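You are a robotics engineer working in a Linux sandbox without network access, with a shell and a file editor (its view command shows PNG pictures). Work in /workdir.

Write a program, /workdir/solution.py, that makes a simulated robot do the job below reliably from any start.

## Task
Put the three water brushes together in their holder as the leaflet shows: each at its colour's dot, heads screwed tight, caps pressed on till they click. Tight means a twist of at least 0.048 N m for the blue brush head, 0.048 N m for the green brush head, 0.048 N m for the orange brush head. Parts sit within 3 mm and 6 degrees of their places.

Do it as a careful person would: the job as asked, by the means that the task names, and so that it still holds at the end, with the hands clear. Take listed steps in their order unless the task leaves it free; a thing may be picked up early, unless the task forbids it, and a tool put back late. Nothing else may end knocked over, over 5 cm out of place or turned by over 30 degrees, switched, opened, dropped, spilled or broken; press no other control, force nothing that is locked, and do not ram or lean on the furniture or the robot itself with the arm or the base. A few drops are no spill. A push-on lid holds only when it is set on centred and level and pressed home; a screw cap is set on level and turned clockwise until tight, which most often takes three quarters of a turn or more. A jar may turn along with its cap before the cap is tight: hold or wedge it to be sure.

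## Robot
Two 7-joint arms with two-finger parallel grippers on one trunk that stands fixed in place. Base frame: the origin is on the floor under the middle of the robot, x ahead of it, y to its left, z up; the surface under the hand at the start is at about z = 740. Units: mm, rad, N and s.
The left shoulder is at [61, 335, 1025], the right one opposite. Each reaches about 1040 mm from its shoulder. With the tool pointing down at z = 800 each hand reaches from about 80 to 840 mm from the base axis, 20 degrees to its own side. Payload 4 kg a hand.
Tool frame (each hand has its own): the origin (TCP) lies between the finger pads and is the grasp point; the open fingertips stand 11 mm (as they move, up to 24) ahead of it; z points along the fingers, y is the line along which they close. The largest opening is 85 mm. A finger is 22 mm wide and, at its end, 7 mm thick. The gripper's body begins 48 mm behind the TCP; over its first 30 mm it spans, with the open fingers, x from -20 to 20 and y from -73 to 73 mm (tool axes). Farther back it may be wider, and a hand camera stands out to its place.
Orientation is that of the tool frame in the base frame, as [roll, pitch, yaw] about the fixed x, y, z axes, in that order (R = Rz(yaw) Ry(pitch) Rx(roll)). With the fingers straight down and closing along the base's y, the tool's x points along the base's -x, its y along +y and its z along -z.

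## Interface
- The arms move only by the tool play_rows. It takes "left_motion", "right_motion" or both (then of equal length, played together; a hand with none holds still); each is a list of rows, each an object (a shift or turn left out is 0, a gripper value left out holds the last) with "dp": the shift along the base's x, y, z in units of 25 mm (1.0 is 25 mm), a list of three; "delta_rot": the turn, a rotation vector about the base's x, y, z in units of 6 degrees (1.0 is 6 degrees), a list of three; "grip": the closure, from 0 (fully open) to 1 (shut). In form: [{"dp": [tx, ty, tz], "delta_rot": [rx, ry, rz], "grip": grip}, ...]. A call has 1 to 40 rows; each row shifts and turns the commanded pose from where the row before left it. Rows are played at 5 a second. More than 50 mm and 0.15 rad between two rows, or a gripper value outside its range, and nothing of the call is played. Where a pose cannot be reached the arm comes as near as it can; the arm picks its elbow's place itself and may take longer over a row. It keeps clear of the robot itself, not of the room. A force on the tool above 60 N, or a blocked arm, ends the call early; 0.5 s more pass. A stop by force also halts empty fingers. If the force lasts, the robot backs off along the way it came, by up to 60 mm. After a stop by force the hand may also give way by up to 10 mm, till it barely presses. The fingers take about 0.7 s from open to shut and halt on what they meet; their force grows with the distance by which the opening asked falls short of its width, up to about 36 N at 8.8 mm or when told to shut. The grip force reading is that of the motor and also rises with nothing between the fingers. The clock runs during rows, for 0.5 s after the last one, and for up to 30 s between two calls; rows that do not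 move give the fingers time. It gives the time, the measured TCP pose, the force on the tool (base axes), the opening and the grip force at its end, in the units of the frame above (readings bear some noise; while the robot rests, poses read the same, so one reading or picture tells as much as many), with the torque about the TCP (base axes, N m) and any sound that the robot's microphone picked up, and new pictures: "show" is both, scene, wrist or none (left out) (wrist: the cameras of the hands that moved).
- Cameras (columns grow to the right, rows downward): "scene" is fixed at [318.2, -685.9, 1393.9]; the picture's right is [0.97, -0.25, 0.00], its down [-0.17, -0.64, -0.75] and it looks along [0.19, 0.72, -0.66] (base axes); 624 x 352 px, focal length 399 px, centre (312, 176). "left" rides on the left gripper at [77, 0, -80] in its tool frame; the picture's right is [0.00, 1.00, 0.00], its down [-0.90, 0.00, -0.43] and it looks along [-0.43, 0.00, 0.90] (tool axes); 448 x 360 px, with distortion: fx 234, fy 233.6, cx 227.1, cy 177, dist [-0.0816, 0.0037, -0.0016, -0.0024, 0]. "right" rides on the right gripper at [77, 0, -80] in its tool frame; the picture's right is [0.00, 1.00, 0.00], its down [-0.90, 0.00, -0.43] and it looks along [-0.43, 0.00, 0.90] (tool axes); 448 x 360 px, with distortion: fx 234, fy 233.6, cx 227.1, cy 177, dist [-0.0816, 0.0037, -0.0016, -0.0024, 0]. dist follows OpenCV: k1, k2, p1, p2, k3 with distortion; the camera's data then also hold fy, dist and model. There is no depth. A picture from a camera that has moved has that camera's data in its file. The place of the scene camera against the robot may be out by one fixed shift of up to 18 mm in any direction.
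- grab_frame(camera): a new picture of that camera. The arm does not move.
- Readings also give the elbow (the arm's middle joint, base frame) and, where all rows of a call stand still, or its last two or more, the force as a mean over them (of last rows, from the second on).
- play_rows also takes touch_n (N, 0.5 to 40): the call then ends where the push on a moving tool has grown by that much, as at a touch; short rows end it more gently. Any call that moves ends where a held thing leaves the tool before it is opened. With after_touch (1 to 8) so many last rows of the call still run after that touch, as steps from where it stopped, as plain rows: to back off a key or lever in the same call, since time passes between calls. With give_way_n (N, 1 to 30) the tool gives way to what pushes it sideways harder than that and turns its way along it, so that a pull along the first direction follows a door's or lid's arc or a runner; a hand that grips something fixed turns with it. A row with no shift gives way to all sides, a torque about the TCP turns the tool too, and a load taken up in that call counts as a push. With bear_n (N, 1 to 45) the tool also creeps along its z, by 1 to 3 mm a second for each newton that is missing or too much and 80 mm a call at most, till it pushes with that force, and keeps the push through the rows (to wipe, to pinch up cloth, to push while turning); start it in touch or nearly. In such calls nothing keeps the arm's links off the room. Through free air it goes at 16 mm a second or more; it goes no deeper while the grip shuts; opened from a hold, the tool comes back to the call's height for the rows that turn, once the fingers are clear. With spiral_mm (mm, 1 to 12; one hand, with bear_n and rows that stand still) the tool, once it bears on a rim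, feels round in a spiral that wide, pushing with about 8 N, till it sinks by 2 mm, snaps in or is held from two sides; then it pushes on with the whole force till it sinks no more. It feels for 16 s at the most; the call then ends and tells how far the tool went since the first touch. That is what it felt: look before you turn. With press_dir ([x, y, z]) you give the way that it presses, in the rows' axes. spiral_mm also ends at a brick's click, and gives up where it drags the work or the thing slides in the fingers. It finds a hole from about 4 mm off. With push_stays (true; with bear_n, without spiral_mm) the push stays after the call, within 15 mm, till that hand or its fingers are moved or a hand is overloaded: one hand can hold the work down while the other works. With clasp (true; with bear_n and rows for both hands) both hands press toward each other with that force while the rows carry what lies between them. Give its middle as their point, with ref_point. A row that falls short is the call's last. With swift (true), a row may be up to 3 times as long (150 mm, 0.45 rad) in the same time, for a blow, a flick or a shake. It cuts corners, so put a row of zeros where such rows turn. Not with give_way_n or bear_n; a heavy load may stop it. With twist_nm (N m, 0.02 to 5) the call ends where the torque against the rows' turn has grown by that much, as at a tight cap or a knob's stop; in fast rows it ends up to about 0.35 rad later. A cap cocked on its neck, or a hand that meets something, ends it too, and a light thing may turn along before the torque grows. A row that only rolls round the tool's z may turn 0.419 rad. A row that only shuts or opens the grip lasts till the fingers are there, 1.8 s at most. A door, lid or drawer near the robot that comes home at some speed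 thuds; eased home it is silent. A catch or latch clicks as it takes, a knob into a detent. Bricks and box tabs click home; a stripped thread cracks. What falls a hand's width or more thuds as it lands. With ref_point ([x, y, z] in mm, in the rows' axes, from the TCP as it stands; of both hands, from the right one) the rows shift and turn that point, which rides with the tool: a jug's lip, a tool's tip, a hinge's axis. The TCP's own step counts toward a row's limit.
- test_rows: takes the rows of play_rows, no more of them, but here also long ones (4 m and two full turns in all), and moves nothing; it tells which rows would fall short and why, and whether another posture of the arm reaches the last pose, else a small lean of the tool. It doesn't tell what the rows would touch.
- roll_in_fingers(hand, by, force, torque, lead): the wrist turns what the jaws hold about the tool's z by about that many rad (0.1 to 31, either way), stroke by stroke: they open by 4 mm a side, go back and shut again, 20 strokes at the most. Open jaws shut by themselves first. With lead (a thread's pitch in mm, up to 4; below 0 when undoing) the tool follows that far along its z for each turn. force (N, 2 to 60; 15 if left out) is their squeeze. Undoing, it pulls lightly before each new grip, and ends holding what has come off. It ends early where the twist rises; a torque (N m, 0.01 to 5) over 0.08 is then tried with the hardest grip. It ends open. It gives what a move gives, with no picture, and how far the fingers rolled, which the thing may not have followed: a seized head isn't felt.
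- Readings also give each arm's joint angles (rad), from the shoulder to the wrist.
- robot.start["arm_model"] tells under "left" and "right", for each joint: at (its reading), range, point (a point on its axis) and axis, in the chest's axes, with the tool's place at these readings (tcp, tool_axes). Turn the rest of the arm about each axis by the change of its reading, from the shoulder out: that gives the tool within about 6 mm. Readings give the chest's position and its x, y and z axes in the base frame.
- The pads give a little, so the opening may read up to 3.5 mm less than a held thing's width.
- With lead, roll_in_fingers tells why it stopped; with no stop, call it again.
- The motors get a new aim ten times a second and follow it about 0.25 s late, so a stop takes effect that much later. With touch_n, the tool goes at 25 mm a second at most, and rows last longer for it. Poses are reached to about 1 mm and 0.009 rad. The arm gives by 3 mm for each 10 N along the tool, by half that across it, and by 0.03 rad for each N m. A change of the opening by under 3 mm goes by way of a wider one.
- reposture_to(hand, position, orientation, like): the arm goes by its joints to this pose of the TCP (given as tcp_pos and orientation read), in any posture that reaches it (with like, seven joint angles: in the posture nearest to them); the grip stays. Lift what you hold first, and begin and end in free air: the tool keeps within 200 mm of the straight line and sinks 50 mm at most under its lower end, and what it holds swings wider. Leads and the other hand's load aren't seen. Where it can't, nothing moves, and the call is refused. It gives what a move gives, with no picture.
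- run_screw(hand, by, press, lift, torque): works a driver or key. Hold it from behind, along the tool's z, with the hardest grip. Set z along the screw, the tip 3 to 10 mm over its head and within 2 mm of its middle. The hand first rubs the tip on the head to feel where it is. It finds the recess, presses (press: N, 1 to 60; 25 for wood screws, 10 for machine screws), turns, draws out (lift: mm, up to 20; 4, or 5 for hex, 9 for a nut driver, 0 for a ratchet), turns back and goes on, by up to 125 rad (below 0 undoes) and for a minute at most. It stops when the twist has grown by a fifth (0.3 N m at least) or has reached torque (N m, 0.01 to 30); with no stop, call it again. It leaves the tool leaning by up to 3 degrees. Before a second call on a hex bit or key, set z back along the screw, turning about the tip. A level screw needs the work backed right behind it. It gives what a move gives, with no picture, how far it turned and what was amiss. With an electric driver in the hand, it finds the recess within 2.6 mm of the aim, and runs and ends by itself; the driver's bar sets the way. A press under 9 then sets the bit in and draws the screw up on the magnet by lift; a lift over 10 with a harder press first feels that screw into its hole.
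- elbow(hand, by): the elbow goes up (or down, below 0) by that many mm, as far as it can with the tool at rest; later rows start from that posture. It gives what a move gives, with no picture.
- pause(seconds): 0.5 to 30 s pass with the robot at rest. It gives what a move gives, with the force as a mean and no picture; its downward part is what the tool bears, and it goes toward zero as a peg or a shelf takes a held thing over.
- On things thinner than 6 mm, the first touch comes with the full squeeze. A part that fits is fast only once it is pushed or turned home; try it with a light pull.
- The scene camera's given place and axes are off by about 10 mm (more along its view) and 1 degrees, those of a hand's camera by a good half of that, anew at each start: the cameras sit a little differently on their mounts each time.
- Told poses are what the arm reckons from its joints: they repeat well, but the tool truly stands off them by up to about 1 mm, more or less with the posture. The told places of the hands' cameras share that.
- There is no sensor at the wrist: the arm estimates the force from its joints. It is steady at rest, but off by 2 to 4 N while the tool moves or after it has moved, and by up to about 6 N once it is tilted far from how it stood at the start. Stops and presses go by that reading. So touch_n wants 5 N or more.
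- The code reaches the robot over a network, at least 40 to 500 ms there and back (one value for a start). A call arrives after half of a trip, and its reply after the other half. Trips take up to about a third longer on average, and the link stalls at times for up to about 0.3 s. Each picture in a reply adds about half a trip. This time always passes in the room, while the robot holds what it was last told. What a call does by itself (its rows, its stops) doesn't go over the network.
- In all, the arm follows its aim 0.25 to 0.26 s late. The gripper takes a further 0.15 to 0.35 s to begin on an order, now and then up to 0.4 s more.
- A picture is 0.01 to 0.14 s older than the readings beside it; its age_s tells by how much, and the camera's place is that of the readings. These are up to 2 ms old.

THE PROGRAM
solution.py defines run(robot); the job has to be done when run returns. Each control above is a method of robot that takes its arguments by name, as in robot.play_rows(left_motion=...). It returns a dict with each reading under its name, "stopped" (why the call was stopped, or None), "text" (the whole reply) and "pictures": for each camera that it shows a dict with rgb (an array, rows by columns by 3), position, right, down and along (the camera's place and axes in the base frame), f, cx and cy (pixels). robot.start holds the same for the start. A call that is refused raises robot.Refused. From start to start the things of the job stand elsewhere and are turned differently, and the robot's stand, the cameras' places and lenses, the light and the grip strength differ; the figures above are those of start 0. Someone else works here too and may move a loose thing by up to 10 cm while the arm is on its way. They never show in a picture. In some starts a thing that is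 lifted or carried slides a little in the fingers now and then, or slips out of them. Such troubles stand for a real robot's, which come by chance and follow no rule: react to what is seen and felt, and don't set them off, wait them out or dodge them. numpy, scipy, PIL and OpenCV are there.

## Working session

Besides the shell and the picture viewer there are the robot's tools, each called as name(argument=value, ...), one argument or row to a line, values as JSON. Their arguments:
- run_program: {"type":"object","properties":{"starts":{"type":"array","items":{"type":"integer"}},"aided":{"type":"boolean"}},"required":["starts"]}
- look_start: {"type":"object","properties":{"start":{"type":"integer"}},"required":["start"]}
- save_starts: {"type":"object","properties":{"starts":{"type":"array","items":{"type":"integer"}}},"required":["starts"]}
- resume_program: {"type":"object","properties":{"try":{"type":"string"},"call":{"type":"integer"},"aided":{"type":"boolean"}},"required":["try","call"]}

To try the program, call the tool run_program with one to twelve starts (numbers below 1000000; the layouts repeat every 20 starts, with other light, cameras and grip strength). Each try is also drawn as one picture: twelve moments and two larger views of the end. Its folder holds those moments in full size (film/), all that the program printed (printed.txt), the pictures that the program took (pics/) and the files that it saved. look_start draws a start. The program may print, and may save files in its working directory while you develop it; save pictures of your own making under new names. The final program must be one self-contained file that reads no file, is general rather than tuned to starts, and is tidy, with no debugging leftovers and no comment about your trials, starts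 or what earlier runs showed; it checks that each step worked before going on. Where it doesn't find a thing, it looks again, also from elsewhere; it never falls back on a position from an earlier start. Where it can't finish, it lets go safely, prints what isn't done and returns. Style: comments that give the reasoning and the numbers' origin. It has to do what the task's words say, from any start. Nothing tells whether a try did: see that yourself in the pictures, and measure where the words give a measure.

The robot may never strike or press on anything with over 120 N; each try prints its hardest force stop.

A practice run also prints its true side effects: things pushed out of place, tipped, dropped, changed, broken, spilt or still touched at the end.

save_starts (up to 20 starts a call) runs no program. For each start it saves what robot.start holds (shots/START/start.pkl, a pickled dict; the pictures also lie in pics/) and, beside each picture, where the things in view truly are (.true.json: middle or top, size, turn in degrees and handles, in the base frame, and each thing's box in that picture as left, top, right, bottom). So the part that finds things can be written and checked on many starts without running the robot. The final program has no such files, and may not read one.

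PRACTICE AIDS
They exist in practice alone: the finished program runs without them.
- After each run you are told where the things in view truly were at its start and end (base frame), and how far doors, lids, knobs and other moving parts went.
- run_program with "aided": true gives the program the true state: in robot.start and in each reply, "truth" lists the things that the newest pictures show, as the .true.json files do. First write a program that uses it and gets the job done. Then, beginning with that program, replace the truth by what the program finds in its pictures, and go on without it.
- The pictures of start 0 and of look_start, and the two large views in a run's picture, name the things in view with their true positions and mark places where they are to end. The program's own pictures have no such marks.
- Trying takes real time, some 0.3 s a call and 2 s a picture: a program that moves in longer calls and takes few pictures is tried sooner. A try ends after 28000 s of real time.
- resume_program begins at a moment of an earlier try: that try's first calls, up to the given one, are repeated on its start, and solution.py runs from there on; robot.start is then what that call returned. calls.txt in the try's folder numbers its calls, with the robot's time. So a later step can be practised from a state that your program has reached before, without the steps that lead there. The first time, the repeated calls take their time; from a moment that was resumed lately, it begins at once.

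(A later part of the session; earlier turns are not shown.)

```bash
cd /workdir; sed -n 1,175p runs/010_start0/log.txt | grep -v "^ *[0-9.]* *\. [lr] " | cut -c1-220
```

```text
   0.0  learn_camera  left 
   0.0   park  right 
   5.9   LOOK 1
   8.9   LOOK 2
  13.0   LOOK 3
  16.8   LOOK 4
  20.8   LOOK 5
  20.8  CAL left [-2.  -4.5  6.2  0.2  0.2  0.1] [534.9 -29.1 791. ] -0.12 [535.0, -30.0, 775.0]
  20.8  find  [orange barrel,green barrel,blue barrel] 
  23.9   LOOK 6
  25.8   LOOK 7
  25.8   SEARCH orange barrel [v6,v7] (array([514.2, 140.4, 763.5]), 90, '0.97') ([514.0, 140.0, 764.0], -90.0, 90, 758.0)
  25.8   SEARCH green barrel [v6,v7] (array([514.4, 280.6, 763.5]), 90, '0.95') ([514.0, 280.0, 764.0], -90.0, 90, 758.0)
  25.8   SEARCH blue barrel [v6,v7] (array([514.7, 210.5, 763.5]), 90, '0.98') ([514.0, 210.0, 764.0], -90.0, 90, 758.0)
  25.8  learn_camera  right 
  25.8   park  left 
  34.5   LOOK 8
  37.5   LOOK 9
  41.2   LOOK 10
  45.2   LOOK 11
  49.1   LOOK 12
  49.1  CAL right [-0.3  4.7  4.4  0.  -0.4  0.2] [535.6 -29.4 791.8] 0.13 [535.0, -30.0, 775.0]
  49.1  find  [orange head,green head,blue head,orange cap,green cap,blue cap] 
  52.3   LOOK 13
  54.1   LOOK 14
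  54.1   SEARCH orange head [v6,v7,v13,v14] (array([ 442.1, -304.3,  783.8]), 0, '0.93') ([441.0, -305.0, 784.0], 77.0, 0, 758.0)
  54.1   SEARCH green head [v6,v7,v13,v14] (array([ 465.9, -199.2,  783.8]), 0, '0.87') ([465.0, -200.0, 784.0], -90.0, 0, 758.0)
  54.1   SEARCH blue head [v6,v7,v13,v14] (array([ 426.4, -372.3,  783.8]), 0, '0.91') ([425.0, -373.0, 784.0], 124.0, 0, 758.0)
  54.1   SEARCH orange cap [v6,v7,v13,v14] (array([ 641. , -193.6,  778.8]), 0, '0.86') ([642.0, -192.0, 779.0], 71.0, 0, 758.0)
  54.1   SEARCH green cap [v6,v7,v13,v14] (array([ 537.3, -346. ,  778.8]), 0, '0.92') ([536.0, -347.0, 779.0], 142.0, 0, 758.0)
  54.1   SEARCH blue cap [v6,v7,v13,v14] (array([ 481. , -231.5,  778.8]), 0, '0.95') ([480.0, -232.0, 779.0], -74.0, 0, 758.0)
  54.1  advance  orange barrel 
  54.1   park  right 
  62.0   take  Plan(1.65 left [526.2 140.5 785.3   0.2  30. ] 30.0 mount [513.9 -89.5 827.3   0.1 -60. ]) orange barrel 
  71.5    LOOK 15
  71.5    CONF orange barrel ([514.6, 140.9, 763.5], 0, 90.0) ([514.0, 140.0, 764.0], -90.0, 90, 758.0) m 0.96 r 0.00
  71.5    feel left [526.6 140.9 789.3  -0.   30. ] {'pace': 5.0}
  75.2    LOOK 16
  75.2    CONF orange barrel ([514.4, 140.9, 763.5], 0, 90.0) ([514.0, 140.0, 764.0], -90.0, 90, 758.0) m 0.94 r 0.00
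  75.2    feel left [526.3 140.9 785.3  -0.1  30. ] 
  81.3    LOOK 17 load orange barrel ([514.4, 140.9, 763.5], 0, 90.0) true ([514.0, 141.0, 764.0], -90.0, 90, 758.0)
  81.3    FOOT 0.47
  81.3   mount  left 
  87.8    LOOK 18 load orange barrel ([535.0, -89.5, 869.9], 0, 0.5) true ([534.0, -90.0, 870.0], -90.0, 0, 820.0)
  87.8    FOOT 2.62
  87.8    SEAT orange barrel [535.2 -88.7 764.9] nominal [534.7 -89.1 765. ] true ([534.0, -90.0, 870.0], -90.0, 0, 820.0)
  91.2    feel left [513.4 -88.7 857.5  -0.1 -60.2] {'pace': 5.0}
  93.1    FELT orange barrel foot over seat 31.0 
  96.2    feel left [513.4 -88.7 820.5  -0.1 -60.2] 
 100.8    FELT orange barrel foot over seat 0.9 
 103.5    LOOK 19
 103.5  advance  green barrel 
 103.5   NOREACH [[513.3 -89.2 916.   -0.1 -60.5],[530.9 280.6 916.    0.   40. ],[530.9 280.6 849.5   0.   40. ],[530.9 280.6 784.5   0.   40. ],[530.9 280.6 941.    0.   40. ],[513.9 -29.  941.   -0.1 -50. ],[513.9 -29
 103.5   NOREACH [[513.3 -89.2 916.   -0.1 -60.5],[530.9 280.6 916.    0.   40. ],[530.9 280.6 849.5   0.   40. ],[530.9 280.6 784.5   0.   40. ],[530.9 280.6 941.    0.   40. ],[513.9 -29.  941.  359.9 -50. ],[513.9 -29
 103.5   NOREACH [[513.3 -89.2 916.   -0.1 -60.5],[ 530.9  280.6  916.  -360.    40. ],[ 530.9  280.6  849.5 -360.    40. ],[ 530.9  280.6  784.5 -360.    40. ],[ 530.9  280.6  941.  -360.    40. ],[ 513.9  -29.   941.  
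 103.5   NOREACH [[513.3 -89.2 916.   -0.1 -60.5],[ 530.9  280.6  916.  -360.    40. ],[ 530.9  280.6  849.5 -360.    40. ],[ 530.9  280.6  784.5 -360.    40. ],[ 530.9  280.6  941.  -360.    40. ],[513.9 -29.  941.   -0
 103.5   take  Plan(1.15 left [526.4 280.6 785.3   0.   30. ] 30.0 mount [513.1 -29.  826.5  -0.1 -60. ]) green barrel 
 109.9    LOOK 20
 109.9    CONF green barrel ([514.4, 281.0, 763.5], 0, 90.0) ([514.0, 280.0, 764.0], -90.0, 90, 758.0) m 0.95 r 0.00
 111.2    feel left [526.3 281.  789.3   0.1  30. ] {'pace': 5.0}
 114.7    LOOK 21
 114.7    CONF green barrel ([514.3, 281.2, 763.5], 0, 90.0) ([514.0, 280.0, 764.0], -90.0, 90, 758.0) m 0.94 r 0.00
 114.7    feel left [526.2 281.3 785.3   0.3  30. ] 
 119.5    LOOK 22 load green barrel ([514.3, 281.4, 763.5], 1, 90.0) true ([514.0, 281.0, 765.0], -90.0, 90, 758.0)
 119.5    FOOT 0.57
 119.5   mount  left 
 125.2    LOOK 23 load green barrel ([535.0, -29.2, 870.2], 0, 0.4) true ([534.0, -29.0, 870.0], -90.0, 1, 821.0)
 125.2    FOOT 3.11
 125.2  PRINT Trying again: the green barrel has slid in the fingers.
 125.2  put_down  left [stand,lay] 
 131.8   feel left [416.7 -14.7 780.4 120.   29.9] 
 136.1   FELT green barrel foot over seat -1.7 
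 137.4  advance  green barrel 
 137.4   take  Plan(0.94 left [414.3 -10.6 784.5 120.   40. ] 30.0 mount [513.9 -29.  831.   -0.1 -50. ]) green barrel 
 139.6    LOOK 24
 139.6    CONF green barrel ([423.5, -23.3, 763.5], 120, 90.0) ([424.0, -25.0, 764.0], 30.0, 90, 758.0) m 0.95 r 0.00
 142.0    feel left [415.3  -9.  788.5 119.8  40. ] {'pace': 5.0}
 145.4    LOOK 25
 145.4    CONF green barrel ([423.6, -23.6, 763.5], 120, 90.0) ([424.0, -25.0, 764.0], 30.0, 90, 758.0) m 0.97 r 0.00
 145.4    feel left [415.4  -9.3 784.5 119.9  40. ] 
 149.3    LOOK 26 load green barrel ([423.6, -23.6, 763.5], 120, 90.0) true ([424.0, -25.0, 765.0], 30.0, 90, 758.0)
 149.3    FOOT 0.03
 149.3   mount  left 
 156.1    LOOK 27 load green barrel ([534.8, -29.5, 870.5], 0, 0.1) true ([533.0, -30.0, 869.0], -90.0, 0, 820.0)
 156.1    FOOT 4.4
 156.1  PRINT Trying again: the green barrel has slid in the fingers.
 156.1  put_down  left [stand,lay] 
 162.1   feel left [435.5  69.3 780.1  60.   40. ] 
 166.5   FELT green barrel foot over seat -1.6 
 167.7  advance  green barrel 
 167.7   take  Plan(0.75 left [437.7  73.1 782.9  60.   50. ] 30.0 mount [515.5 -29.  835.4  -0.1 -40. ]) green barrel 
 169.9    LOOK 28
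 169.9    CONF green barrel ([427.0, 54.5, 763.5], 60, 90.0) ([427.0, 54.0, 764.0], -30.0, 90, 758.0) m 0.95 r 0.00
 175.3    feel left [437.4  72.6 786.9  60.   50. ] {'pace': 5.0}
 178.7    LOOK 29
 178.7    CONF green barrel ([426.6, 54.7, 763.5], 60, 90.0) ([427.0, 54.0, 764.0], -30.0, 90, 758.0) m 0.96 r 0.00
 178.7    feel left [437.   72.7 782.9  60.   50. ] 
 181.6    LOOK 30 load green barrel ([426.5, 54.7, 763.5], 60, 90.0) true ([426.0, 54.0, 765.0], -30.0, 90, 758.0)
 181.6    FOOT 0.11
 181.6   mount  left 
 187.4    LOOK 31 load green barrel ([534.6, -28.9, 870.0], 0, 0.2) true ([534.0, -29.0, 869.0], -92.0, 0, 820.0)
 187.4    FOOT 2.99
```

```bash
cd /workdir && for s in 0 10 13 15; do echo == $s; grep -B3 "did not get" runs/010_start$s/log.txt | cut -c1-330 | head -24; done
```

```text
== 0
 472.6  advance  green head 
 472.6   take  Plan(0.60 right [605.8 -29.1 786.8 210.    0. ] 30.0 mount [ 535.6  -29.4  884.8 -150.6    0. ]) green head 
 474.9    . r [ 604.8  -29.3  847.4 -509.9   -0.2] w 30.4 F [-2.1, -0.7, -0.9] j [26, 53, -6, 60, 6, 67, -2] el [364, -188, 1279]
 474.9  PRINT Trying again: the right arm did not get where it was sent.
--
 779.0    . r [ 538.   -87.9  905.1 -160.     0.3] w 13.7 F [-1.8, -3.5, 18.4] j [24, 38, -5, 80, 3, 62, -9] el [297, -231, 1358] heard: snap
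 781.1    . r [ 537.3  -88.5  905.5 -160.    -0.3] w 29.6 F [-0.6, -1.3, -0.7] j [24, 38, -5, 79, 3, 63, -9] el [298, -231, 1358]
 782.5    . r [ 537.2  -88.6  941.8 -160.1   -0.1] w 29.6 F [0.0, -0.3, -0.7] j [24, 36, -5, 76, 3, 68, -9] el [286, -237, 1368]
 782.5  PRINT Trying again: the right arm did not get where it was sent.
--
 812.5    . r [ 536.7  -28.1  905.8 -155.9    0.3] w 13.7 F [-2.3, -3.2, 18.8] j [28, 41, -7, 73, 4, 66, -11] el [306, -203, 1342] heard: snap
 814.6    . r [ 535.9  -28.7  905.8 -155.9    0. ] w 29.6 F [-1.1, -2.7, 0.9] j [29, 41, -7, 73, 5, 66, -11] el [306, -202, 1341]
 816.0    . r [ 535.7  -29.5  943.1 -155.9    0. ] w 29.6 F [-0.9, -1.5, -0.5] j [28, 39, -7, 69, 4, 72, -11] el [296, -208, 1351]
 816.0  PRINT Trying again: the right arm did not get where it was sent.
--
 854.3    . r [ 536.4   32.   905.4 -212.8    0.4] w 13.7 F [-2.3, -3.2, 18.6] j [40, 46, 6, 63, -4, 71, -68] el [295, -141, 1318] heard: snap
 855.9    . r [ 536.7   32.3  904.6 -212.8    0.4] w 29.6 F [-0.9, -1.4, -0.4] j [40, 46, 6, 63, -4, 71, -68] el [296, -140, 1317]
 857.4    . r [ 535.1   30.7  941.9 -212.8    0.3] w 29.6 F [-1.1, -1.4, -0.4] j [40, 44, 6, 61, -4, 76, -68] el [287, -148, 1329]
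 857.4  PRINT Trying again: the right arm did not get where it was sent.
== 10
 449.7  advance  blue barrel 
 449.7   take  Plan(0.86 left [426.3 326.1 782.5  90.   50. ] 30.0 mount [455.7 180.8 835.  180.  -40. ]) blue barrel 
 453.1    . l [425.7 319.2 850.4  89.4  46.5] w 30.0 F [0.6, -0.7, 1.4] j [-69, 65, -66, 109, 15, 50, 95] el [188, 686, 1209] the left upper arm leant on something, up to 137 N hardest press of base, trunk or arm so far: 136 N stops so far: 1 stopped in row 6 (left hand): the arm was blocked (upper arm on something outside); the
 453.1  PRINT Trying again: the left arm did not get where it was sent.
--
 455.5    CONF blue barrel ([426.9, 305.2, 763.1], 90, 90.0) ([426.0, 305.0, 764.0], -1.0, 90, 758.0) m 0.96 r 0.00
 456.7    . l [427.5 327.3 848.6  89.9  49.2] w 30.0 F [-0.4, 0.0, 0.8] j [-69, 65, -62, 107, 9, 51, 102] el [187, 686, 1210] the left upper arm leant on something, up to 46 N hardest press of base, trunk or arm so far: 136 N stops so far: 1
 458.8    . l [428.1 328.8 847.7  89.5  49.5] w 30.0 F [0.0, 0.7, 0.6] j [-67, 62, -59, 107, 5, 51, 107] el [194, 675, 1225] the left upper arm leant on something, up to 123 N hardest press of base, trunk or arm so far: 136 N stops so far: 2 stopped in row 2 (left hand): the arm was blocked (upper arm on something outside); the 
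 458.8  PRINT Trying again: the left arm did not get where it was sent.
--
 501.7    FOOT 1.43
 501.7   mount  left 
 502.9    . l [425.9 321.4 790.9  89.9  50.6] w 15.9 F [0.3, 0.7, 1.5] j [-65, 68, -52, 108, 5, 45, 112] el [219, 684, 1187] the left upper arm leant on something, up to 61 N hardest press of base, trunk or arm so far: 136 N stops so far: 5 stopped in row 2 (left hand): the arm was blocked; the commanded pose is now the measured
 502.9  PRINT Trying again: the left arm did not get where it was sent.
--
 510.6  advance  blue barrel 
 510.6   take  Plan(0.86 left [426.3 325.7 782.5  90.   50. ] 30.0 mount [455.7 180.8 835.  180.  -40. ]) blue barrel 
 512.5    . l [427.  324.5 784.5  90.   49.9] w 30.0 F [-0.5, 0.1, 2.8] j [-63, 66, -48, 108, 0, 44, 117] el [228, 674, 1200] the left upper arm leant on something, up to 68 N hardest press of base, trunk or arm so far: 136 N stops so far: 6 stopped in row 2 (left hand): the arm was blocked (upper arm on something outside); the 
 512.5  PRINT Trying again: the left arm did not get where it was sent.
--
 802.6    . l [438.1  58.  904.3  88.    0.4] w 13.5 F [-3.1, 2.3, 18.3] j [20, 32, -24, 95, 14, 56, 44] el [267, 262, 1385] heard: snap hardest press of base, trunk or arm so far: 136 N stops so far: 6
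 804.6    . l [437.5  58.6 904.5  88.    0.2] w 30.0 F [-1.0, 0.4, 1.1] j [20, 32, -24, 95, 14, 57, 44] el [267, 261, 1385] hardest press of base, trunk or arm so far: 136 N stops so far: 6
 806.0    . l [437.3  58.9 944.3  88.    0.3] w 30.0 F [-0.1, 0.7, 0.0] j [19, 29, -25, 91, 13, 63, 45] el [250, 270, 1396] hardest press of base, trunk or arm so far: 136 N stops so far: 6
 806.0  PRINT Trying again: the left arm did not get where it was sent.
== 13
 682.8    . r [ 488.   -87.   905.1 -135.1    0.4] w 13.6 F [-2.8, -0.8, 18.4] j [22, 33, -12, 90, 8, 58, 9] el [273, -251, 1379] heard: snap
 684.9    . r [ 487.5  -87.1  905.5 -135.1    0. ] w 29.6 F [-0.8, 0.9, 0.1] j [22, 33, -12, 89, 8, 59, 9] el [274, -250, 1378]
 686.5    . r [ 486.3  -88.4  943.2 -135.1    0.4] w 29.6 F [-0.4, 0.2, -0.2] j [21, 30, -13, 87, 7, 64, 10] el [258, -260, 1389]
 686.5  PRINT Trying again: the right arm did not get where it was sent.
--
 781.0    . r [485.7 -24.7 905.2 -51.   -0.3] w 14.1 F [-2.2, -0.6, 18.8] j [13, 43, -41, 82, 30, 66, 70] el [337, -274, 1337] heard: snap
 783.1    . r [485.4 -25.5 905.7 -51.   -0.6] w 30.1 F [-1.1, 1.1, -0.3] j [13, 43, -41, 81, 30, 67, 70] el [336, -272, 1337]
 784.7    . r [484.  -25.3 944.4 -50.9  -0.1] w 30.1 F [-1.8, 1.7, -0.8] j [12, 40, -43, 78, 27, 72, 72] el [324, -278, 1349]
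 784.7  PRINT Trying again: the right arm did not get where it was sent.
--
 824.8    . r [484.7  36.4 905.3 -47.4  -0.3] w 13.6 F [-2.4, -3.2, 18.3] j [21, 47, -40, 73, 30, 70, 71] el [346, -229, 1316] heard: snap
 827.0    . r [484.6  35.  905.8 -47.4  -0.6] w 29.6 F [-1.6, -0.5, -0.5] j [21, 47, -40, 73, 30, 71, 71] el [346, -227, 1316]
 828.7    . r [483.2  35.9 942.9 -47.4   0.1] w 29.6 F [-0.5, 0.8, 0.3] j [21, 45, -41, 69, 28, 76, 72] el [336, -233, 1327]
 828.7  PRINT Trying again: the right arm did not get where it was sent.
== 15
 765.9    . r [ 585.9 -140.2  905.6  572.3    0.8] w 14.0 F [-3.8, 0.0, 18.8] j [16, 40, -8, 75, 6, 65, 8] el [323, -263, 1346] heard: snap
 768.0    . r [ 585.  -140.4  906.   572.3    0.6] w 29.5 F [-1.2, 0.7, -0.4] j [16, 40, -8, 75, 6, 65, 8] el [323, -263, 1346]
 769.4    . r [ 583.7 -141.7  942.4  572.4    0.4] w 29.5 F [-2.2, -0.8, -1.1] j [15, 38, -8, 71, 5, 70, 9] el [313, -267, 1355]
 769.4  PRINT Trying again: the right arm did not get where it was sent.
--
 815.9    . r [587.3 -78.6 918.8 636.9   0.2] w 14.0 F [-3.0, -0.1, 18.1] j [15, 44, -21, 67, 15, 71, 62] el [344, -258, 1327] heard: snap
 818.1    . r [586.8 -79.1 919.2 636.9  -0. ] w 29.5 F [-0.3, 0.3, 0.7] j [16, 45, -21, 66, 15, 71, 62] el [345, -257, 1326]
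 819.6    . r [585.9 -79.4 956.6 636.9  -0. ] w 29.5 F [-2.5, 1.5, 0.4] j [16, 43, -21, 63, 14, 77, 62] el [335, -259, 1335]
 819.6  PRINT Trying again: the right arm did not get where it was sent.
--
 887.1    . r [587.7 -19.7 905.4 580.6   0.9] w 14.0 F [-4.4, -2.5, 17.9] j [27, 47, -8, 61, 6, 72, 7] el [339, -196, 1309] heard: snap
 889.4    . r [587.  -19.9 905.8 580.6   0.5] w 29.5 F [-1.2, 1.5, -0.2] j [27, 48, -8, 60, 6, 72, 7] el [340, -195, 1309]
 890.8    . r [586.8 -20.8 941.8 580.6   0.7] w 29.5 F [-0.9, -0.8, -0.1] j [27, 46, -8, 57, 6, 77, 7] el [331, -198, 1319]
 890.8  PRINT Trying again: the right arm did not get where it was sent.
```

```bash
cd /workdir; ls; wc -l src/*.py dev/*; cat src/10_head.py
```

```text
dev
pics
runs
shots
solution.py
src
start0
   174 src/10_head.py
   448 src/20_vision.py
   232 src/25_scene.py
   230 src/30_arm.py
   152 src/40_plan.py
   358 src/50_job.py
    63 dev/base.py
     5 dev/build.sh
    84 dev/cal.pkl
    22 dev/e1.py
    32 dev/e2.py
    29 dev/e3.py
    31 dev/e4.py
    48 dev/e5.py
    50 dev/e6.py
    64 dev/hook.py
    36 dev/lib.py
    15 dev/mont.py
    12 dev/pk.py
    21 dev/seg0.py
    20 dev/t1.py
    16 dev/t2.py
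    18 dev/t3.py
    32 dev/t4.py
    14 dev/t5.py
    27 dev/t6.py
  2233 total
"""Put three water brushes together in their holder, in the leaflet's order: barrels, heads, caps.

Each hand first finds how its camera truly sits, by looking at the holder from several sides.
Parts are then found by fitting their outlines to the pictures, looked at again just before each
grip and each placing, and set home by touch. Whenever a check fails, the part is put down or
looked for anew and the step is planned afresh from what the cameras show.

Units are mm, degrees (unless named otherwise), N and s, in the robot's base frame.
"""
import collections
import copy
import itertools

import cv2
import numpy as np
from scipy.optimize import least_squares
from scipy.spatial.distance import cdist
from scipy.spatial.transform import Rotation

HANDS = ("left", "right")
KINDS = ("barrel", "head", "cap")
COLOURS = ("orange", "green", "blue")
UP = np.array([0.0, 0.0, 1.0])

# The set's measures, as pictures of it give them. The holder's frame has its origin in the
# middle of its top, y along the row of holes and the dots on the -x side.
TABLE_Z = 740.0          # from the robot's description; only a first guess
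BOARD_THICK = 18.0
HOLDER_HIGH = 34.0
HOLDER_HALF = (28.0, 90.0)
SLOTS = (-60.0, 0.0, 60.0)
HOLE_HALF = (7.1, 8.6)
HOLE_DEEP = 26.0
DOT_X, DOT_R = -18.0, 5.5
BOARD_X, BOARD_Y = (-190.0, 140.0), (-380.0, 380.0)
PEGS = [(x, y) for x in (-70.0, 30.0) for y in (-170.0, -240.0, -310.0)]
BRACKETS = [(x * i, y * j) for x, y in ((33.0, 80.0), (33.0, 95.0), (18.0, 95.0))
            for i in (-1, 1) for j in (-1, 1)]
PEG_HIGH = 16.0          # the brackets that hold the holder's corners are as high

# Each part as convex pieces, each piece as rings of (height over the foot, radius). The last
# piece of a barrel (its neck) and of a head (its bristles) is white, not coloured.
SHAPE = {
    "barrel": [[(0, 6.5), (2, 8), (88, 8), (90, 7)], [(90, 4.4), (99, 4.4)]],
    "head": [[(0, 7.5), (18, 7.5)], [(18, 5.2), (24, 5.2), (36, 2.6)], [(36, 2.6), (42, 2.6), (52, 0.3)]],
    "cap": [[(0, 7), (41, 7), (42, 6)]],
}
COLOURED = {"barrel": 1, "head": 2, "cap": 1}            # how many of the pieces are coloured
MIDDLE = {"barrel": 45.0, "head": 14.0, "cap": 21.0}     # of the coloured pieces, over the foot
LENGTH = {"barrel": 99.0, "head": 52.0, "cap": 42.0}
WIDTH = {"barrel": 16.0, "head": 15.0, "cap": 14.0}
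LYING_AXIS = {"barrel": 6.5, "head": 7.5, "cap": 7.0}    # height of the axis when it lies
# A finished part's foot over the holder's top: each sits on the shoulder of the one below.
SEAT = {"barrel": -HOLE_DEEP, "head": -HOLE_DEEP + 90.0, "cap": -HOLE_DEEP + 90.0 + 18.0}


class Trouble(Exception):
    """A step did not come out as planned, so the job has to look again."""


def unit(v):
    return v / np.maximum(np.linalg.norm(v, axis=-1, keepdims=True), 1e-9)


def turn(rotvec):
    return Rotation.from_rotvec(rotvec).as_matrix()


def about_y(deg):
    c, s = np.cos(np.radians(deg)), np.sin(np.radians(deg))
    return np.array([[c, 0.0, s], [0.0, 1.0, 0.0], [-s, 0.0, c]])


def about_z(deg):
    c, s = np.cos(np.radians(deg)), np.sin(np.radians(deg))
    return np.array([[c, -s, 0.0], [s, c, 0.0], [0.0, 0.0, 1.0]])


def heading(v):
    return float(np.degrees(np.arctan2(v[1], v[0])))


def wrap(deg):
    return (deg + 180.0) % 360.0 - 180.0


def angle_between(a, b):
    return float(np.degrees(np.arccos(np.clip(unit(a) @ unit(b), -1.0, 1.0))))


class Pose:
    """A frame: origin p and axes R (as columns). For a part, p is its foot and z its axis."""

    def __init__(self, p, R=None):
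        self.p = np.array(p, float)
        self.R = np.eye(3) if R is None else np.array(R, float)

    @property
    def axis(self):
        return self.R[:, 2]

    @property
    def lean(self):
        return angle_between(self.axis, UP)

    def at(self, local):
        return np.asarray(local, float) @ self.R.T + self.p

    def along(self, heights):
        """Points on the z axis."""
        return self.p + np.multiply.outer(np.asarray(heights, float), self.axis)

    def local(self, points):
        return (np.asarray(points, float) - self.p) @ self.R

    def __mul__(self, other):
        return Pose(self.at(other.p), self.R @ other.R)

    def inverse(self):
        return Pose(-self.R.T @ self.p, self.R.T)

    def shifted(self, by):
        return Pose(self.p + by, self.R)

    def raised(self, by):
        return self.shifted(by * UP)

    def nudged(self, step, pivot=(0.0, 0.0, 0.0)):
        """Shifted by step[:3] and turned by step[3:] (rad) about a pivot, all in its own axes."""
        rot = turn(step[3:])
        return self * Pose(step[:3] + pivot - rot @ pivot, rot)


# ---------------------------------------------------------------------------- the gripper

DOWN = np.diag([-1.0, 1.0, -1.0])
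FULL_OPENING = 85.0
FINGERTIP = 24.0         # ahead of the TCP, with the fingers nearly shut
PAD_HALF = 11.0
CAMERA = (77.0, 0.0, -80.0)


def tool_pose(p, yaw, tilt=0.0):
    """The fingers always close level. A tilt above 0 lifts the camera's side of the hand."""
    return Pose(p, about_z(yaw) @ about_y(tilt) @ DOWN)


def yaw_and_tilt(tool):
    yaw = heading(tool.R[:, 1]) - 90.0
    x, _, z = about_z(-yaw) @ tool.axis
    return yaw, float(np.degrees(np.arctan2(-x, -z)))


def gripper_boxes(opening):
    """The hand as boxes (low and high corner) in the tool's frame; the first eight are fingers.

    The tips draw back on an arc as they open, to 11 mm at the full opening.
    """
    half, tip = opening / 2, FINGERTIP - (opening - 12.0) ** 2 / 410.0
    finger = ((PAD_HALF, 8, tip - 16, tip), (14, 17, -14, tip - 16), (20, 28, -32, -14),
              (20, min(41, 73 - half), -48, -32))
    boxes = [np.sort([(-x, side * half, back), (x, side * (half + thick), front)], axis=0)
             for x, thick, back, front in finger for side in (-1, 1)]
    return np.array(boxes + [((-20, -73, -78), (20, 73, -48)),          # knuckles and palm
                             ((-45, -30, -350), (45, 30, -78)),         # round body and wrist,
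                             ((-30, -45, -350), (30, 45, -78)),         # as two boxes
                             ((40, -17, -130), (103, 17, -70)),         # camera on its stalk
                             ((30, -47, -178), (80, 47, -140)),         # housing above it
                             ((-60, -18, -130), (-40, 18, -80))], float)  # plug opposite


def box_corners(boxes):
    pick = np.array(list(itertools.product((0, 1), repeat=3)))
    return boxes[:, pick, np.arange(3)]
```

```bash
cd /workdir; cat src/20_vision.py
```

```text
# ---------------------------------------------------------------------------- pictures

WOOD_CHROMA = np.array([0.08, -0.14])   # log(R/G), log(B/G) of the board under white light
DARK_FLOOR = 4.0                        # grey levels added, so that noise in black has no hue


def ramp(x, low, high):
    return np.clip((x - low) / (high - low), 0.0, 1.0)


class Lens:
    """What is learnt about one camera: its true seat on its mount, and its colour cast."""

    def __init__(self):
        self.seat = np.zeros(6)
        self.cast = np.zeros(2)


class View:
    """One picture with its camera, and for each part colour a map (0..1) of where it shows."""

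    def __init__(self, picture, lens, tool, opening):
        self.lens, self.tool, self.opening = lens, tool, opening
        self.rgb = np.asarray(picture["rgb"], np.float32)
        axes = np.array([picture[k] for k in ("right", "down", "along")], float).T
        self.told = Pose(picture["position"], Rotation.from_matrix(axes).as_matrix())
        self.focal = np.array([picture["f"], picture.get("fy", picture["f"])], float)
        self.centre = np.array([picture["cx"], picture["cy"]], float)
        self.dist = np.array(picture.get("dist", np.zeros(5)), float)
        self.size = np.array(self.rgb.shape[1::-1])
        self.paint()

    def paint(self):
        log = np.log(cv2.GaussianBlur(self.rgb, (0, 0), 0.7) + DARK_FLOOR)
        r = log[..., 0] - log[..., 1] - float(self.lens.cast[0])
        b = log[..., 2] - log[..., 1] - float(self.lens.cast[1])
        self.red, self.blue, self.light = r, b, log.mean(axis=2)
        # In (r, b) the plastics lie near: green (-0.7, -0.5), blue (-0.5, 0.55), orange
        # (0.6, -0.9); gloss draws them toward (0, 0). The brown holder has the hue of orange
        # but is darker and paler, so the darker a pixel, the purer it must be to count.
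        brown = np.interp(log[..., 0], [3.0, 4.0, 5.0, 5.4], [1.55, 1.05, 0.85, 0.6])
        self.maps = {
            "green": ramp(-r, 0.08, 0.36) * ramp(-b, -0.1, 0.05),
            "blue": ramp(b - r, 0.15, 0.55) * ramp(b + 0.4 * r, 0.0, 0.12),
            "orange": ramp(r - b - brown, -0.18, 0.18) * ramp(r, 0.12, 0.25),
        }
        # Where glare or a mirrored board pales a part, it is still tinted more than its ground.
        self.tints = {"green": -1.2 * r - 0.3 * b, "blue": b - r, "orange": 0.7 * (r - b)}

    @property
    def camera(self):
        return self.told.nudged(self.lens.seat)

    def pixels(self, seen):
        """Pixels of points given in the camera's own frame (OpenCV's lens model)."""
        xy = seen[..., :2] / np.maximum(seen[..., 2:], 1.0)
        xy = xy / np.maximum(1.0, np.linalg.norm(xy, axis=-1, keepdims=True) / 1.9)
        x, y = xy[..., 0], xy[..., 1]
        k1, k2, p1, p2, k3 = self.dist
        rr = x * x + y * y
        radial = 1 + rr * (k1 + rr * (k2 + rr * k3))
        u = x * radial + 2 * p1 * x * y + p2 * (rr + 2 * x * x)
        v = y * radial + 2 * p2 * x * y + p1 * (rr + 2 * y * y)
        return np.stack([u, v], axis=-1) * self.focal + self.centre

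    def project(self, points):
        return self.pixels(self.camera.local(points))

    def rays(self, px):
        px = np.asarray(px, float)
        seen = np.concatenate([(px - self.centre) / self.focal, np.ones(px.shape[:-1] + (1,))], -1)
        for _ in range(12):
            seen[..., :2] += (px - self.pixels(seen)) / self.focal
        return seen @ self.camera.R.T

    def on_level(self, px, z):
        """Where the pixels' rays meet the level z."""
        origin, rays = self.camera.p, self.rays(px)
        return origin + rays * ((z - origin[2]) / np.minimum(rays[..., 2:], -0.02))

    def inside(self, px, margin=0.0):
        return np.all((px >= margin) & (px <= self.size - 1 - margin), axis=-1)

    def sample(self, image, px):
        grid = np.asarray(px, np.float32).reshape(len(px), -1, 2)
        out = cv2.remap(image, grid, None, cv2.INTER_LINEAR, borderMode=cv2.BORDER_REPLICATE)
        return out.reshape(np.shape(px)[:-1] + image.shape[2:])

    def blobs(self, colour, least):
        count, labels, stats, _ = cv2.connectedComponentsWithStats(
            (self.maps[colour] > 0.5).astype(np.uint8))
        return [np.argwhere(labels == i)[:, ::-1].astype(float)
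                for i in range(1, count) if stats[i, cv2.CC_STAT_AREA] >= least]

    def edges(self, image, px, normals, reach, least):
        """Along each outward normal, the place where `image` steps down by `least` or more.

        The step is found in `image`; its place is then refined to a part of a pixel by seeing
        how the colours on its two sides mix.
        """
        t = np.arange(-reach - 2.0, reach + 2.01, 0.5)
        profile = self.sample(image, px[:, None] + t[:, None] * normals[:, None])
        step = (profile[:, :-8] + profile[:, 2:-6] - profile[:, 6:-2] - profile[:, 8:]) / 2
        t = t[4:-4]
        best = np.argmax(step * (1 - 0.4 * np.abs(t) / reach), axis=1)
        good = step[np.arange(len(px)), best] > least
        offset, t = t[best], np.arange(-2.5, 2.51, 0.5)
        for _ in range(2):
            rgb = self.sample(self.rgb, px[:, None] + (offset[:, None] + t)[..., None] * normals[:, None])
            outer = rgb[:, -2:].mean(axis=1, keepdims=True)
            span = rgb[:, :2].mean(axis=1, keepdims=True) - outer
            share = ((rgb[:, 2:-2] - outer) * span).sum(-1) / ((span * span).sum(-1) + 1.0)
            offset = offset + 0.5 * np.clip(share, 0.0, 1.0).sum(axis=1) - 1.75
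        found = px + offset[:, None] * normals
        return found, good & self.inside(found, 3.0)


def learn_cast(view, holder):
    """Take the camera's colour cast from the bare board round the holder."""
    spots = [(x, y, -HOLDER_HIGH) for x in (-150, -120, -90, -60, 60, 90, 120) for y in range(-140, 141, 10)]
    px = view.project(holder.at(spots))
    px = px[view.inside(px)]
    light, top = view.sample(view.light, px), view.sample(view.rgb, px).max(axis=1)
    px = px[(light > np.median(light) - 0.3) & (top < 245)]       # neither fingers nor burnt out
    if len(px) > 10:
        chroma = np.array([np.median(view.sample(m, px)) for m in (view.red, view.blue)])
        view.lens.cast = np.clip(view.lens.cast + chroma - WOOD_CHROMA, -0.25, 0.25)
        view.paint()


def settle(residuals, start, spread, scale=0.5):
    """Robust least squares; `spread` is how far each unknown is expected to be from zero.

    Neighbouring edge points err alike, so each is counted as being good to 1.5 px only.
    """
    spread = np.asarray(spread, float)

    def cost(x):
        miss = residuals(x * spread)
        miss = np.sign(miss) * scale * np.sqrt(np.log1p((miss / scale) ** 2))     # Cauchy's loss
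        return np.concatenate([miss / 1.5, x])
    return least_squares(cost, np.asarray(start, float) / spread, max_nfev=12).x * spread


# ---------------------------------------------------------------------------- the holder

RING_POINTS = 24
RING = np.array([about_z(a)[:, 0] for a in np.arange(0, 360, 360 / RING_POINTS)])


def holder_guesses(view, top_z):
    """Poses (with each colour's slot) that the blue and the green dot in the picture allow."""
    def dots(colour):
        spots = [view.on_level(blob, top_z) for blob in view.blobs(colour, 4)]
        return [s.mean(axis=0) for s in spots if np.ptp(s, axis=0).max() < 4 * DOT_R]

    for blue, green, order in itertools.product(dots("blue"), dots("green"), itertools.permutations(SLOTS)):
        slot = dict(zip(COLOURS, order))
        apart = slot["blue"] - slot["green"]
        if abs(np.linalg.norm(blue - green) / abs(apart) - 1) < 0.2:
            rot = about_z(heading((blue - green) / apart) - 90)
            pose = Pose((blue + green) / 2 - rot @ [DOT_X, (slot["blue"] + slot["green"]) / 2, 0], rot)
            if view.sample(view.red, view.project(pose.at([(DOT_X, slot["orange"], 0)])))[0] > 0.15:
                yield pose, slot


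def spot_holder(view, top_z, filled=()):
    """The holder's pose, slots and edge points in a picture, or None.

    The leaflet shows dots too, so a guess counts only if the dots and holes all have their
    edges where the holder's measures put them.
    """
    best, best_share = None, 0.5
    for guess, slot in holder_guesses(view, top_z):
        pose, evidence, shares = fit_holder(view, guess, slot, filled, (5, 5, 10, 0.015, 0.015, 0.05))
        share = np.sort(shares)[:2 + 2 * len(filled)].mean()
        if share > best_share:
            best, best_share = (pose, slot, evidence), share
    return best


def holder_edges(view, holder, slot, filled, reach):
    """Points on the dots, the empty holes and the top's rim, and where the picture has them.

    Each point also gets a number: 0 to 2 for the dots, 3 to 5 for the holes, 6 for the rim.
    """
    def sides(half, middle, count):
        for i, sign in itertools.product((0, 1), (-1, 1)):
            out = sign * np.eye(3)[i]
            along = np.linspace(-0.7, 0.7, count)[:, None] * half[1 - i] * np.eye(3)[1 - i]
            yield middle + out * half[i] + along, np.tile(out, (count, 1))

    groups = []
    for i, (colour, y) in enumerate(slot.items()):
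        image = view.light + view.red if colour == "orange" else view.maps[colour]
        groups.append((i, image, [DOT_X, y, 0] + DOT_R * RING, RING))
        if colour not in filled:
            groups += [(3 + i, -view.light, *side)
                       for side in sides(HOLE_HALF, np.array([0, y, 0]), RING_POINTS // 4)]
    eye = holder.local(view.camera.p)
    for points, out in sides(HOLDER_HALF, np.zeros(3), 20):
        if (eye - points[0]) @ out[0] < -5:          # only a far rim stands against the board
            groups.append((6, -view.light, points, out))
    found = []
    for number, image, points, out in groups:
        px = view.project(holder.at(points))
        tangent = view.project(holder.at(points + 0.1 * np.cross(UP, out))) - px
        normals = unit(tangent[:, ::-1] * [1, -1])
        normals *= np.sign(((view.project(holder.at(points + 0.1 * out)) - px) * normals).sum(1))[:, None]
        edge, good = view.edges(image, px, normals, reach, 0.22)
        found.append((points[good], normals[good], edge[good], np.full(good.sum(), number)))
    return [np.concatenate(column) for column in zip(*found)]


def fit_holder(view, holder, slot, filled=(), spread=(3, 3, 0.3, 0.001, 0.001, 0.03)):
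    """Refine the holder's pose in one view.

    Gives the pose, the edge points that agree with it, and their share on each dot and hole.
    """
    step, camera = np.zeros(6), view.camera
    for reach in (6, 3, 2):
        points, normals, edge, number = holder_edges(view, holder.nudged(step), slot, filled, reach)

        def miss(x):
            return ((view.pixels(camera.local(holder.nudged(x).at(points))) - edge) * normals).sum(1)
        step = settle(miss, step, spread, scale=reach / 4)
    agree = np.abs(miss(step)) < 1.0
    shares = np.bincount(number[agree], minlength=7)[:6] / RING_POINTS
    return holder.nudged(step), (points[agree], normals[agree], edge[agree]), shares


def calibrate(views, evidence, holder):
    """Find the camera's seat and the holder's pose from views with the wrist turned about.

    The description puts a hand's camera about 6 mm and 0.6 degrees off its given place. Each
    view also gets a small shift of its own, since the arm stands up to 1 mm off what it tells.
    """
    lens = views[0].lens

    def miss(x):
        pose = holder.nudged(np.r_[x[6:9], 0, 0, x[9]])
        return np.concatenate([
            ((view.pixels(view.told.nudged(x[:6]).local(pose.at(points) + shift)) - edge) * normals).sum(1)
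            for view, (points, normals, edge), shift in zip(views, evidence, x[10:].reshape(-1, 3))])
    spread = np.r_[[5.0] * 3, [0.012] * 3, [20.0] * 3, 0.1, [0.25] * 3 * len(views)]
    x = np.r_[lens.seat, np.zeros(len(spread) - 6)]
    for scale in (30.0, 0.5):
        x = settle(miss, x, spread, scale)
    lens.seat = x[:6]
    return holder.nudged(np.r_[x[6:9], 0, 0, x[9]]), float(np.abs(x[10:]).max())


# ---------------------------------------------------------------------------- the parts

def piece_points(kind):
    """The corners of each convex piece. A barrel is 13 x 16 in section, flat along its x."""
    a = np.radians(np.arange(0, 360, 11.25))
    circle = np.stack([np.cos(a), np.sin(a)], axis=1)
    flattened = np.sign(circle) * np.abs(circle) ** 0.8 * [13 / 16, 1]
    return [np.vstack([np.c_[r * (flattened if (kind, i) == ("barrel", 0) else circle), np.full(len(a), z)]
                       for z, r in rings]) for i, rings in enumerate(SHAPE[kind])]


PIECES = {kind: piece_points(kind) for kind in KINDS}


class Part:
    def __init__(self, kind, colour):
        self.kind, self.colour, self.name = kind, colour, f"{colour} {kind}"
        self.pose = None         # None while its place is not known
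        self.last_seen = None
        self.done = False

    def lose(self):
        if self.pose is not None:
            self.last_seen = self.pose.p
        self.pose, self.done = None, False


def outline(view, kind, pose):
    """Points (in the part's frame) on the rim of its coloured image, their pixels and normals."""
    seen_as = view.camera.inverse() * pose
    hulls = []
    for corners in PIECES[kind]:
        seen = seen_as.at(corners)
        if seen[:, 2].min() < 15:
            return np.zeros((0, 3)), np.zeros((0, 2)), np.zeros((0, 2))
        flat = seen[:, :2] / seen[:, 2:] * view.focal          # before the lens bends lines
        order = cv2.convexHull(flat.astype(np.float32), returnPoints=False).ravel()
        side = np.roll(flat[order], -1, axis=0) - flat[order]
        hulls.append((corners[order], flat[order], unit(side[:, ::-1] * [1, -1]), side))
    found = []
    for i, (corners, flat, normals, side) in enumerate(hulls[:COLOURED[kind]]):
        ends = np.r_[0, np.cumsum(np.linalg.norm(side, axis=1))]
        s = np.linspace(0, ends[-1], int(np.clip(ends[-1] / 2, 12, 200)), endpoint=False)
        j = np.searchsorted(ends, s, side="right") - 1
        share = ((s - ends[j]) / np.maximum(ends[j + 1] - ends[j], 1e-9))[:, None]
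        at = flat[j] + share * side[j]
        free = np.ones(len(s), bool)
        for k, (_, other, other_normals, _) in enumerate(hulls):
            if k != i:
                free &= ((at[:, None] - other) * other_normals).sum(-1).max(axis=1) > 1.0
        points = corners[j] + share * (np.roll(corners, -1, axis=0)[j] - corners[j])
        found.append((points[free], normals[j][free]))
    points, normals = (np.vstack(column) for column in zip(*found))
    return points, view.pixels(seen_as.at(points)), normals


class Sight:
    """What one picture can tell about one part, leaving out where other things hide it."""

    def __init__(self, scene, view, part):
        self.scene, self.view, self.kind = scene, view, part.kind
        self.map, self.tint = view.maps[part.colour], view.tints[part.colour]
        self.hidden = np.zeros(self.map.shape, np.uint8)
        shapes = list(view.tool.at(box_corners(gripper_boxes(view.opening)[:8])))
        shapes += [other.pose.at(corners) for other in scene.parts
                   if other is not part and other.pose is not None for corners in PIECES[other.kind]]
        shapes.append(scene.holder.at([DOT_X, scene.slot[part.colour], 0.0] + (DOT_R + 1.0) * RING))
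        for corners in shapes:
            seen = view.camera.local(corners)
            if seen[:, 2].min() > 15:
                cv2.fillConvexPoly(self.hidden, cv2.convexHull(np.int32(view.pixels(seen).round())), 1)
        self.hidden = cv2.dilate(self.hidden, np.ones((3, 3), np.uint8))

    def taken_for(self, kind):
        other = copy.copy(self)
        other.kind = kind
        return other

    def shows(self, points):
        seen = self.view.camera.local(points)
        px = self.view.pixels(seen)
        free = self.view.inside(px, 3) & (seen[:, 2] > 15)
        column, row = np.int32(px[free].round()).T
        free[free] = self.hidden[row, column] == 0
        return free & ~self.scene.behind_wood(self.view.camera.p, points)

    def rim(self, pose):
        points, px, normals = outline(self.view, self.kind, pose)
        keep = self.shows(pose.at(points))
        return points[keep], px[keep], normals[keep]

    def share(self, pose):
        """How much of the outline shows."""
        points = outline(self.view, self.kind, pose)[0]
        return self.shows(pose.at(points)).mean() if len(points) else 0.0

    def has(self, pose):
        """Whether the part's colour is where `pose` puts it; None if that place does not show."""
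        points = pose.along(np.linspace(0.4, 1.6, 7) * MIDDLE[self.kind])
        points = points[self.shows(points)]
        if len(points) < 5:
            return None
        return bool(self.view.sample(self.map, self.view.project(points)).mean() > 0.2)

    def foot_offset(self, pose):
        """How far (px) the part's foot shows beyond where `pose` puts it; None if it doesn't."""
        _, px, normals = self.rim(pose)
        foot, further = self.view.project(pose.along([0.0, -5.0]))
        at_foot = normals @ unit(further - foot) > 0.8
        if at_foot.sum() < 3:
            return None
        px, normals = px[at_foot], normals[at_foot]
        edge, good = self.view.edges(self.map, px, normals, 5, 0.25)
        return float(np.median(((edge - px) * normals).sum(1)[good])) if good.mean() > 0.5 else None


def match(sights, pose, slack=0.0):
    """The share of the outline where the tint steps down and the part's colour ends.

    Five points that count for nothing keep a glimpse from scoring as well as a full view. Colour
    where a head has its white bristles, as on a cap, halves the score.
    """
    total, count = 0.0, 5
    for sight in sights:
        view, (_, px, normals) = sight.view, sight.rim(pose)
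        if len(px):
            inner, outer = (view.sample(sight.tint, px + out * normals) for out in (-1 - slack, 2 + slack))
            beyond = view.sample(sight.map, px + (1.5 + slack) * normals)
            score = (ramp(inner - outer, 0.03, 0.15) * (1 - beyond)).sum()
            if sight.kind == "head":
                score *= 1 - 0.5 * view.sample(sight.map, view.project(pose.along([41.0, 43.0]))).min()
            total, count = total + score, count + len(px)
    return total / count


def fit_part(sights, pose, spread, reaches=(7, 3, 2)):
    """Refine a part's pose on its outline; `spread` is per shift and turn in its own frame.

    Blur and shading make a part look a little fatter or thinner, which is fitted along.
    """
    pivot = np.array([0, 0, MIDDLE[sights[0].kind]])
    x = np.zeros(7)
    for reach in reaches:
        evidence = []
        for sight in sights:
            points, px, normals = sight.rim(pose.nudged(x[:6], pivot))
            if len(points):
                edge, good = sight.view.edges(sight.map, px, normals, reach, 0.3)
                evidence.append((sight.view, points[good], normals[good], edge[good]))
        if sum(len(e[1]) for e in evidence) < 8:
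            break

        def miss(x):
            moved = pose.nudged(x[:6], pivot)
            return np.concatenate([((view.project(moved.at(points)) - edge) * normals).sum(1) + x[6]
                                   for view, points, normals, edge in evidence])
        x = settle(miss, x, np.r_[spread, 0.3], scale=reach / 4)
    return pose.nudged(x[:6], pivot)


def end_for_end(kind, pose):
    return pose * Pose([0, 0, 2 * MIDDLE[kind]], np.diag([1.0, -1.0, -1.0]))


def neck_sign(sights, pose):
    """Above 0 if the barrel's white neck is at the end where `pose` has it.

    White is bluer and brighter than the wood or the table beside it.
    """
    votes = 0.0
    for sight, sign in itertools.product(sights, (1, -1)):
        end = pose if sign > 0 else end_for_end("barrel", pose)
        neck = end.along([94.0, 96.0])
        aside = 9.0 * unit(np.cross(end.axis, neck[0] - sight.view.camera.p))
        points = np.vstack([neck, neck + aside, neck - aside])
        if sight.shows(points).all():
            view, px = sight.view, sight.view.project(points)
            white = 3 * view.sample(view.blue - view.red, px) + view.sample(view.light, px)
            white -= 3 * np.abs(view.sample(view.blue, px)).clip(0.2)
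            votes += sign * np.clip(white[:2].mean() - white[2:].mean(), 0.0, 0.5)
    return votes


def mouth_sign(sights, pose):
    """Above 0 if the cap's open end is at the foot of `pose`; 0 if neither end shows.

    The mouth is over three times as dark as the cap's side; the closed end is not.
    """
    darkness = {}
    for sight, sign in itertools.product(sights, (1, -1)):
        end = pose if sign > 0 else end_for_end("cap", pose)
        points, view = end.along([0.0, 14.0, 21.0, 28.0]), sight.view
        if angle_between(-end.axis, view.camera.p - end.p) < 68 and sight.shows(points).all():
            light = view.sample(view.light, view.project(points))
            darkness.setdefault(sign, []).append(np.median(light[1:]) - light[0])
    return sum(sign * (np.median(values) - 1.0) for sign, values in darkness.items())
```

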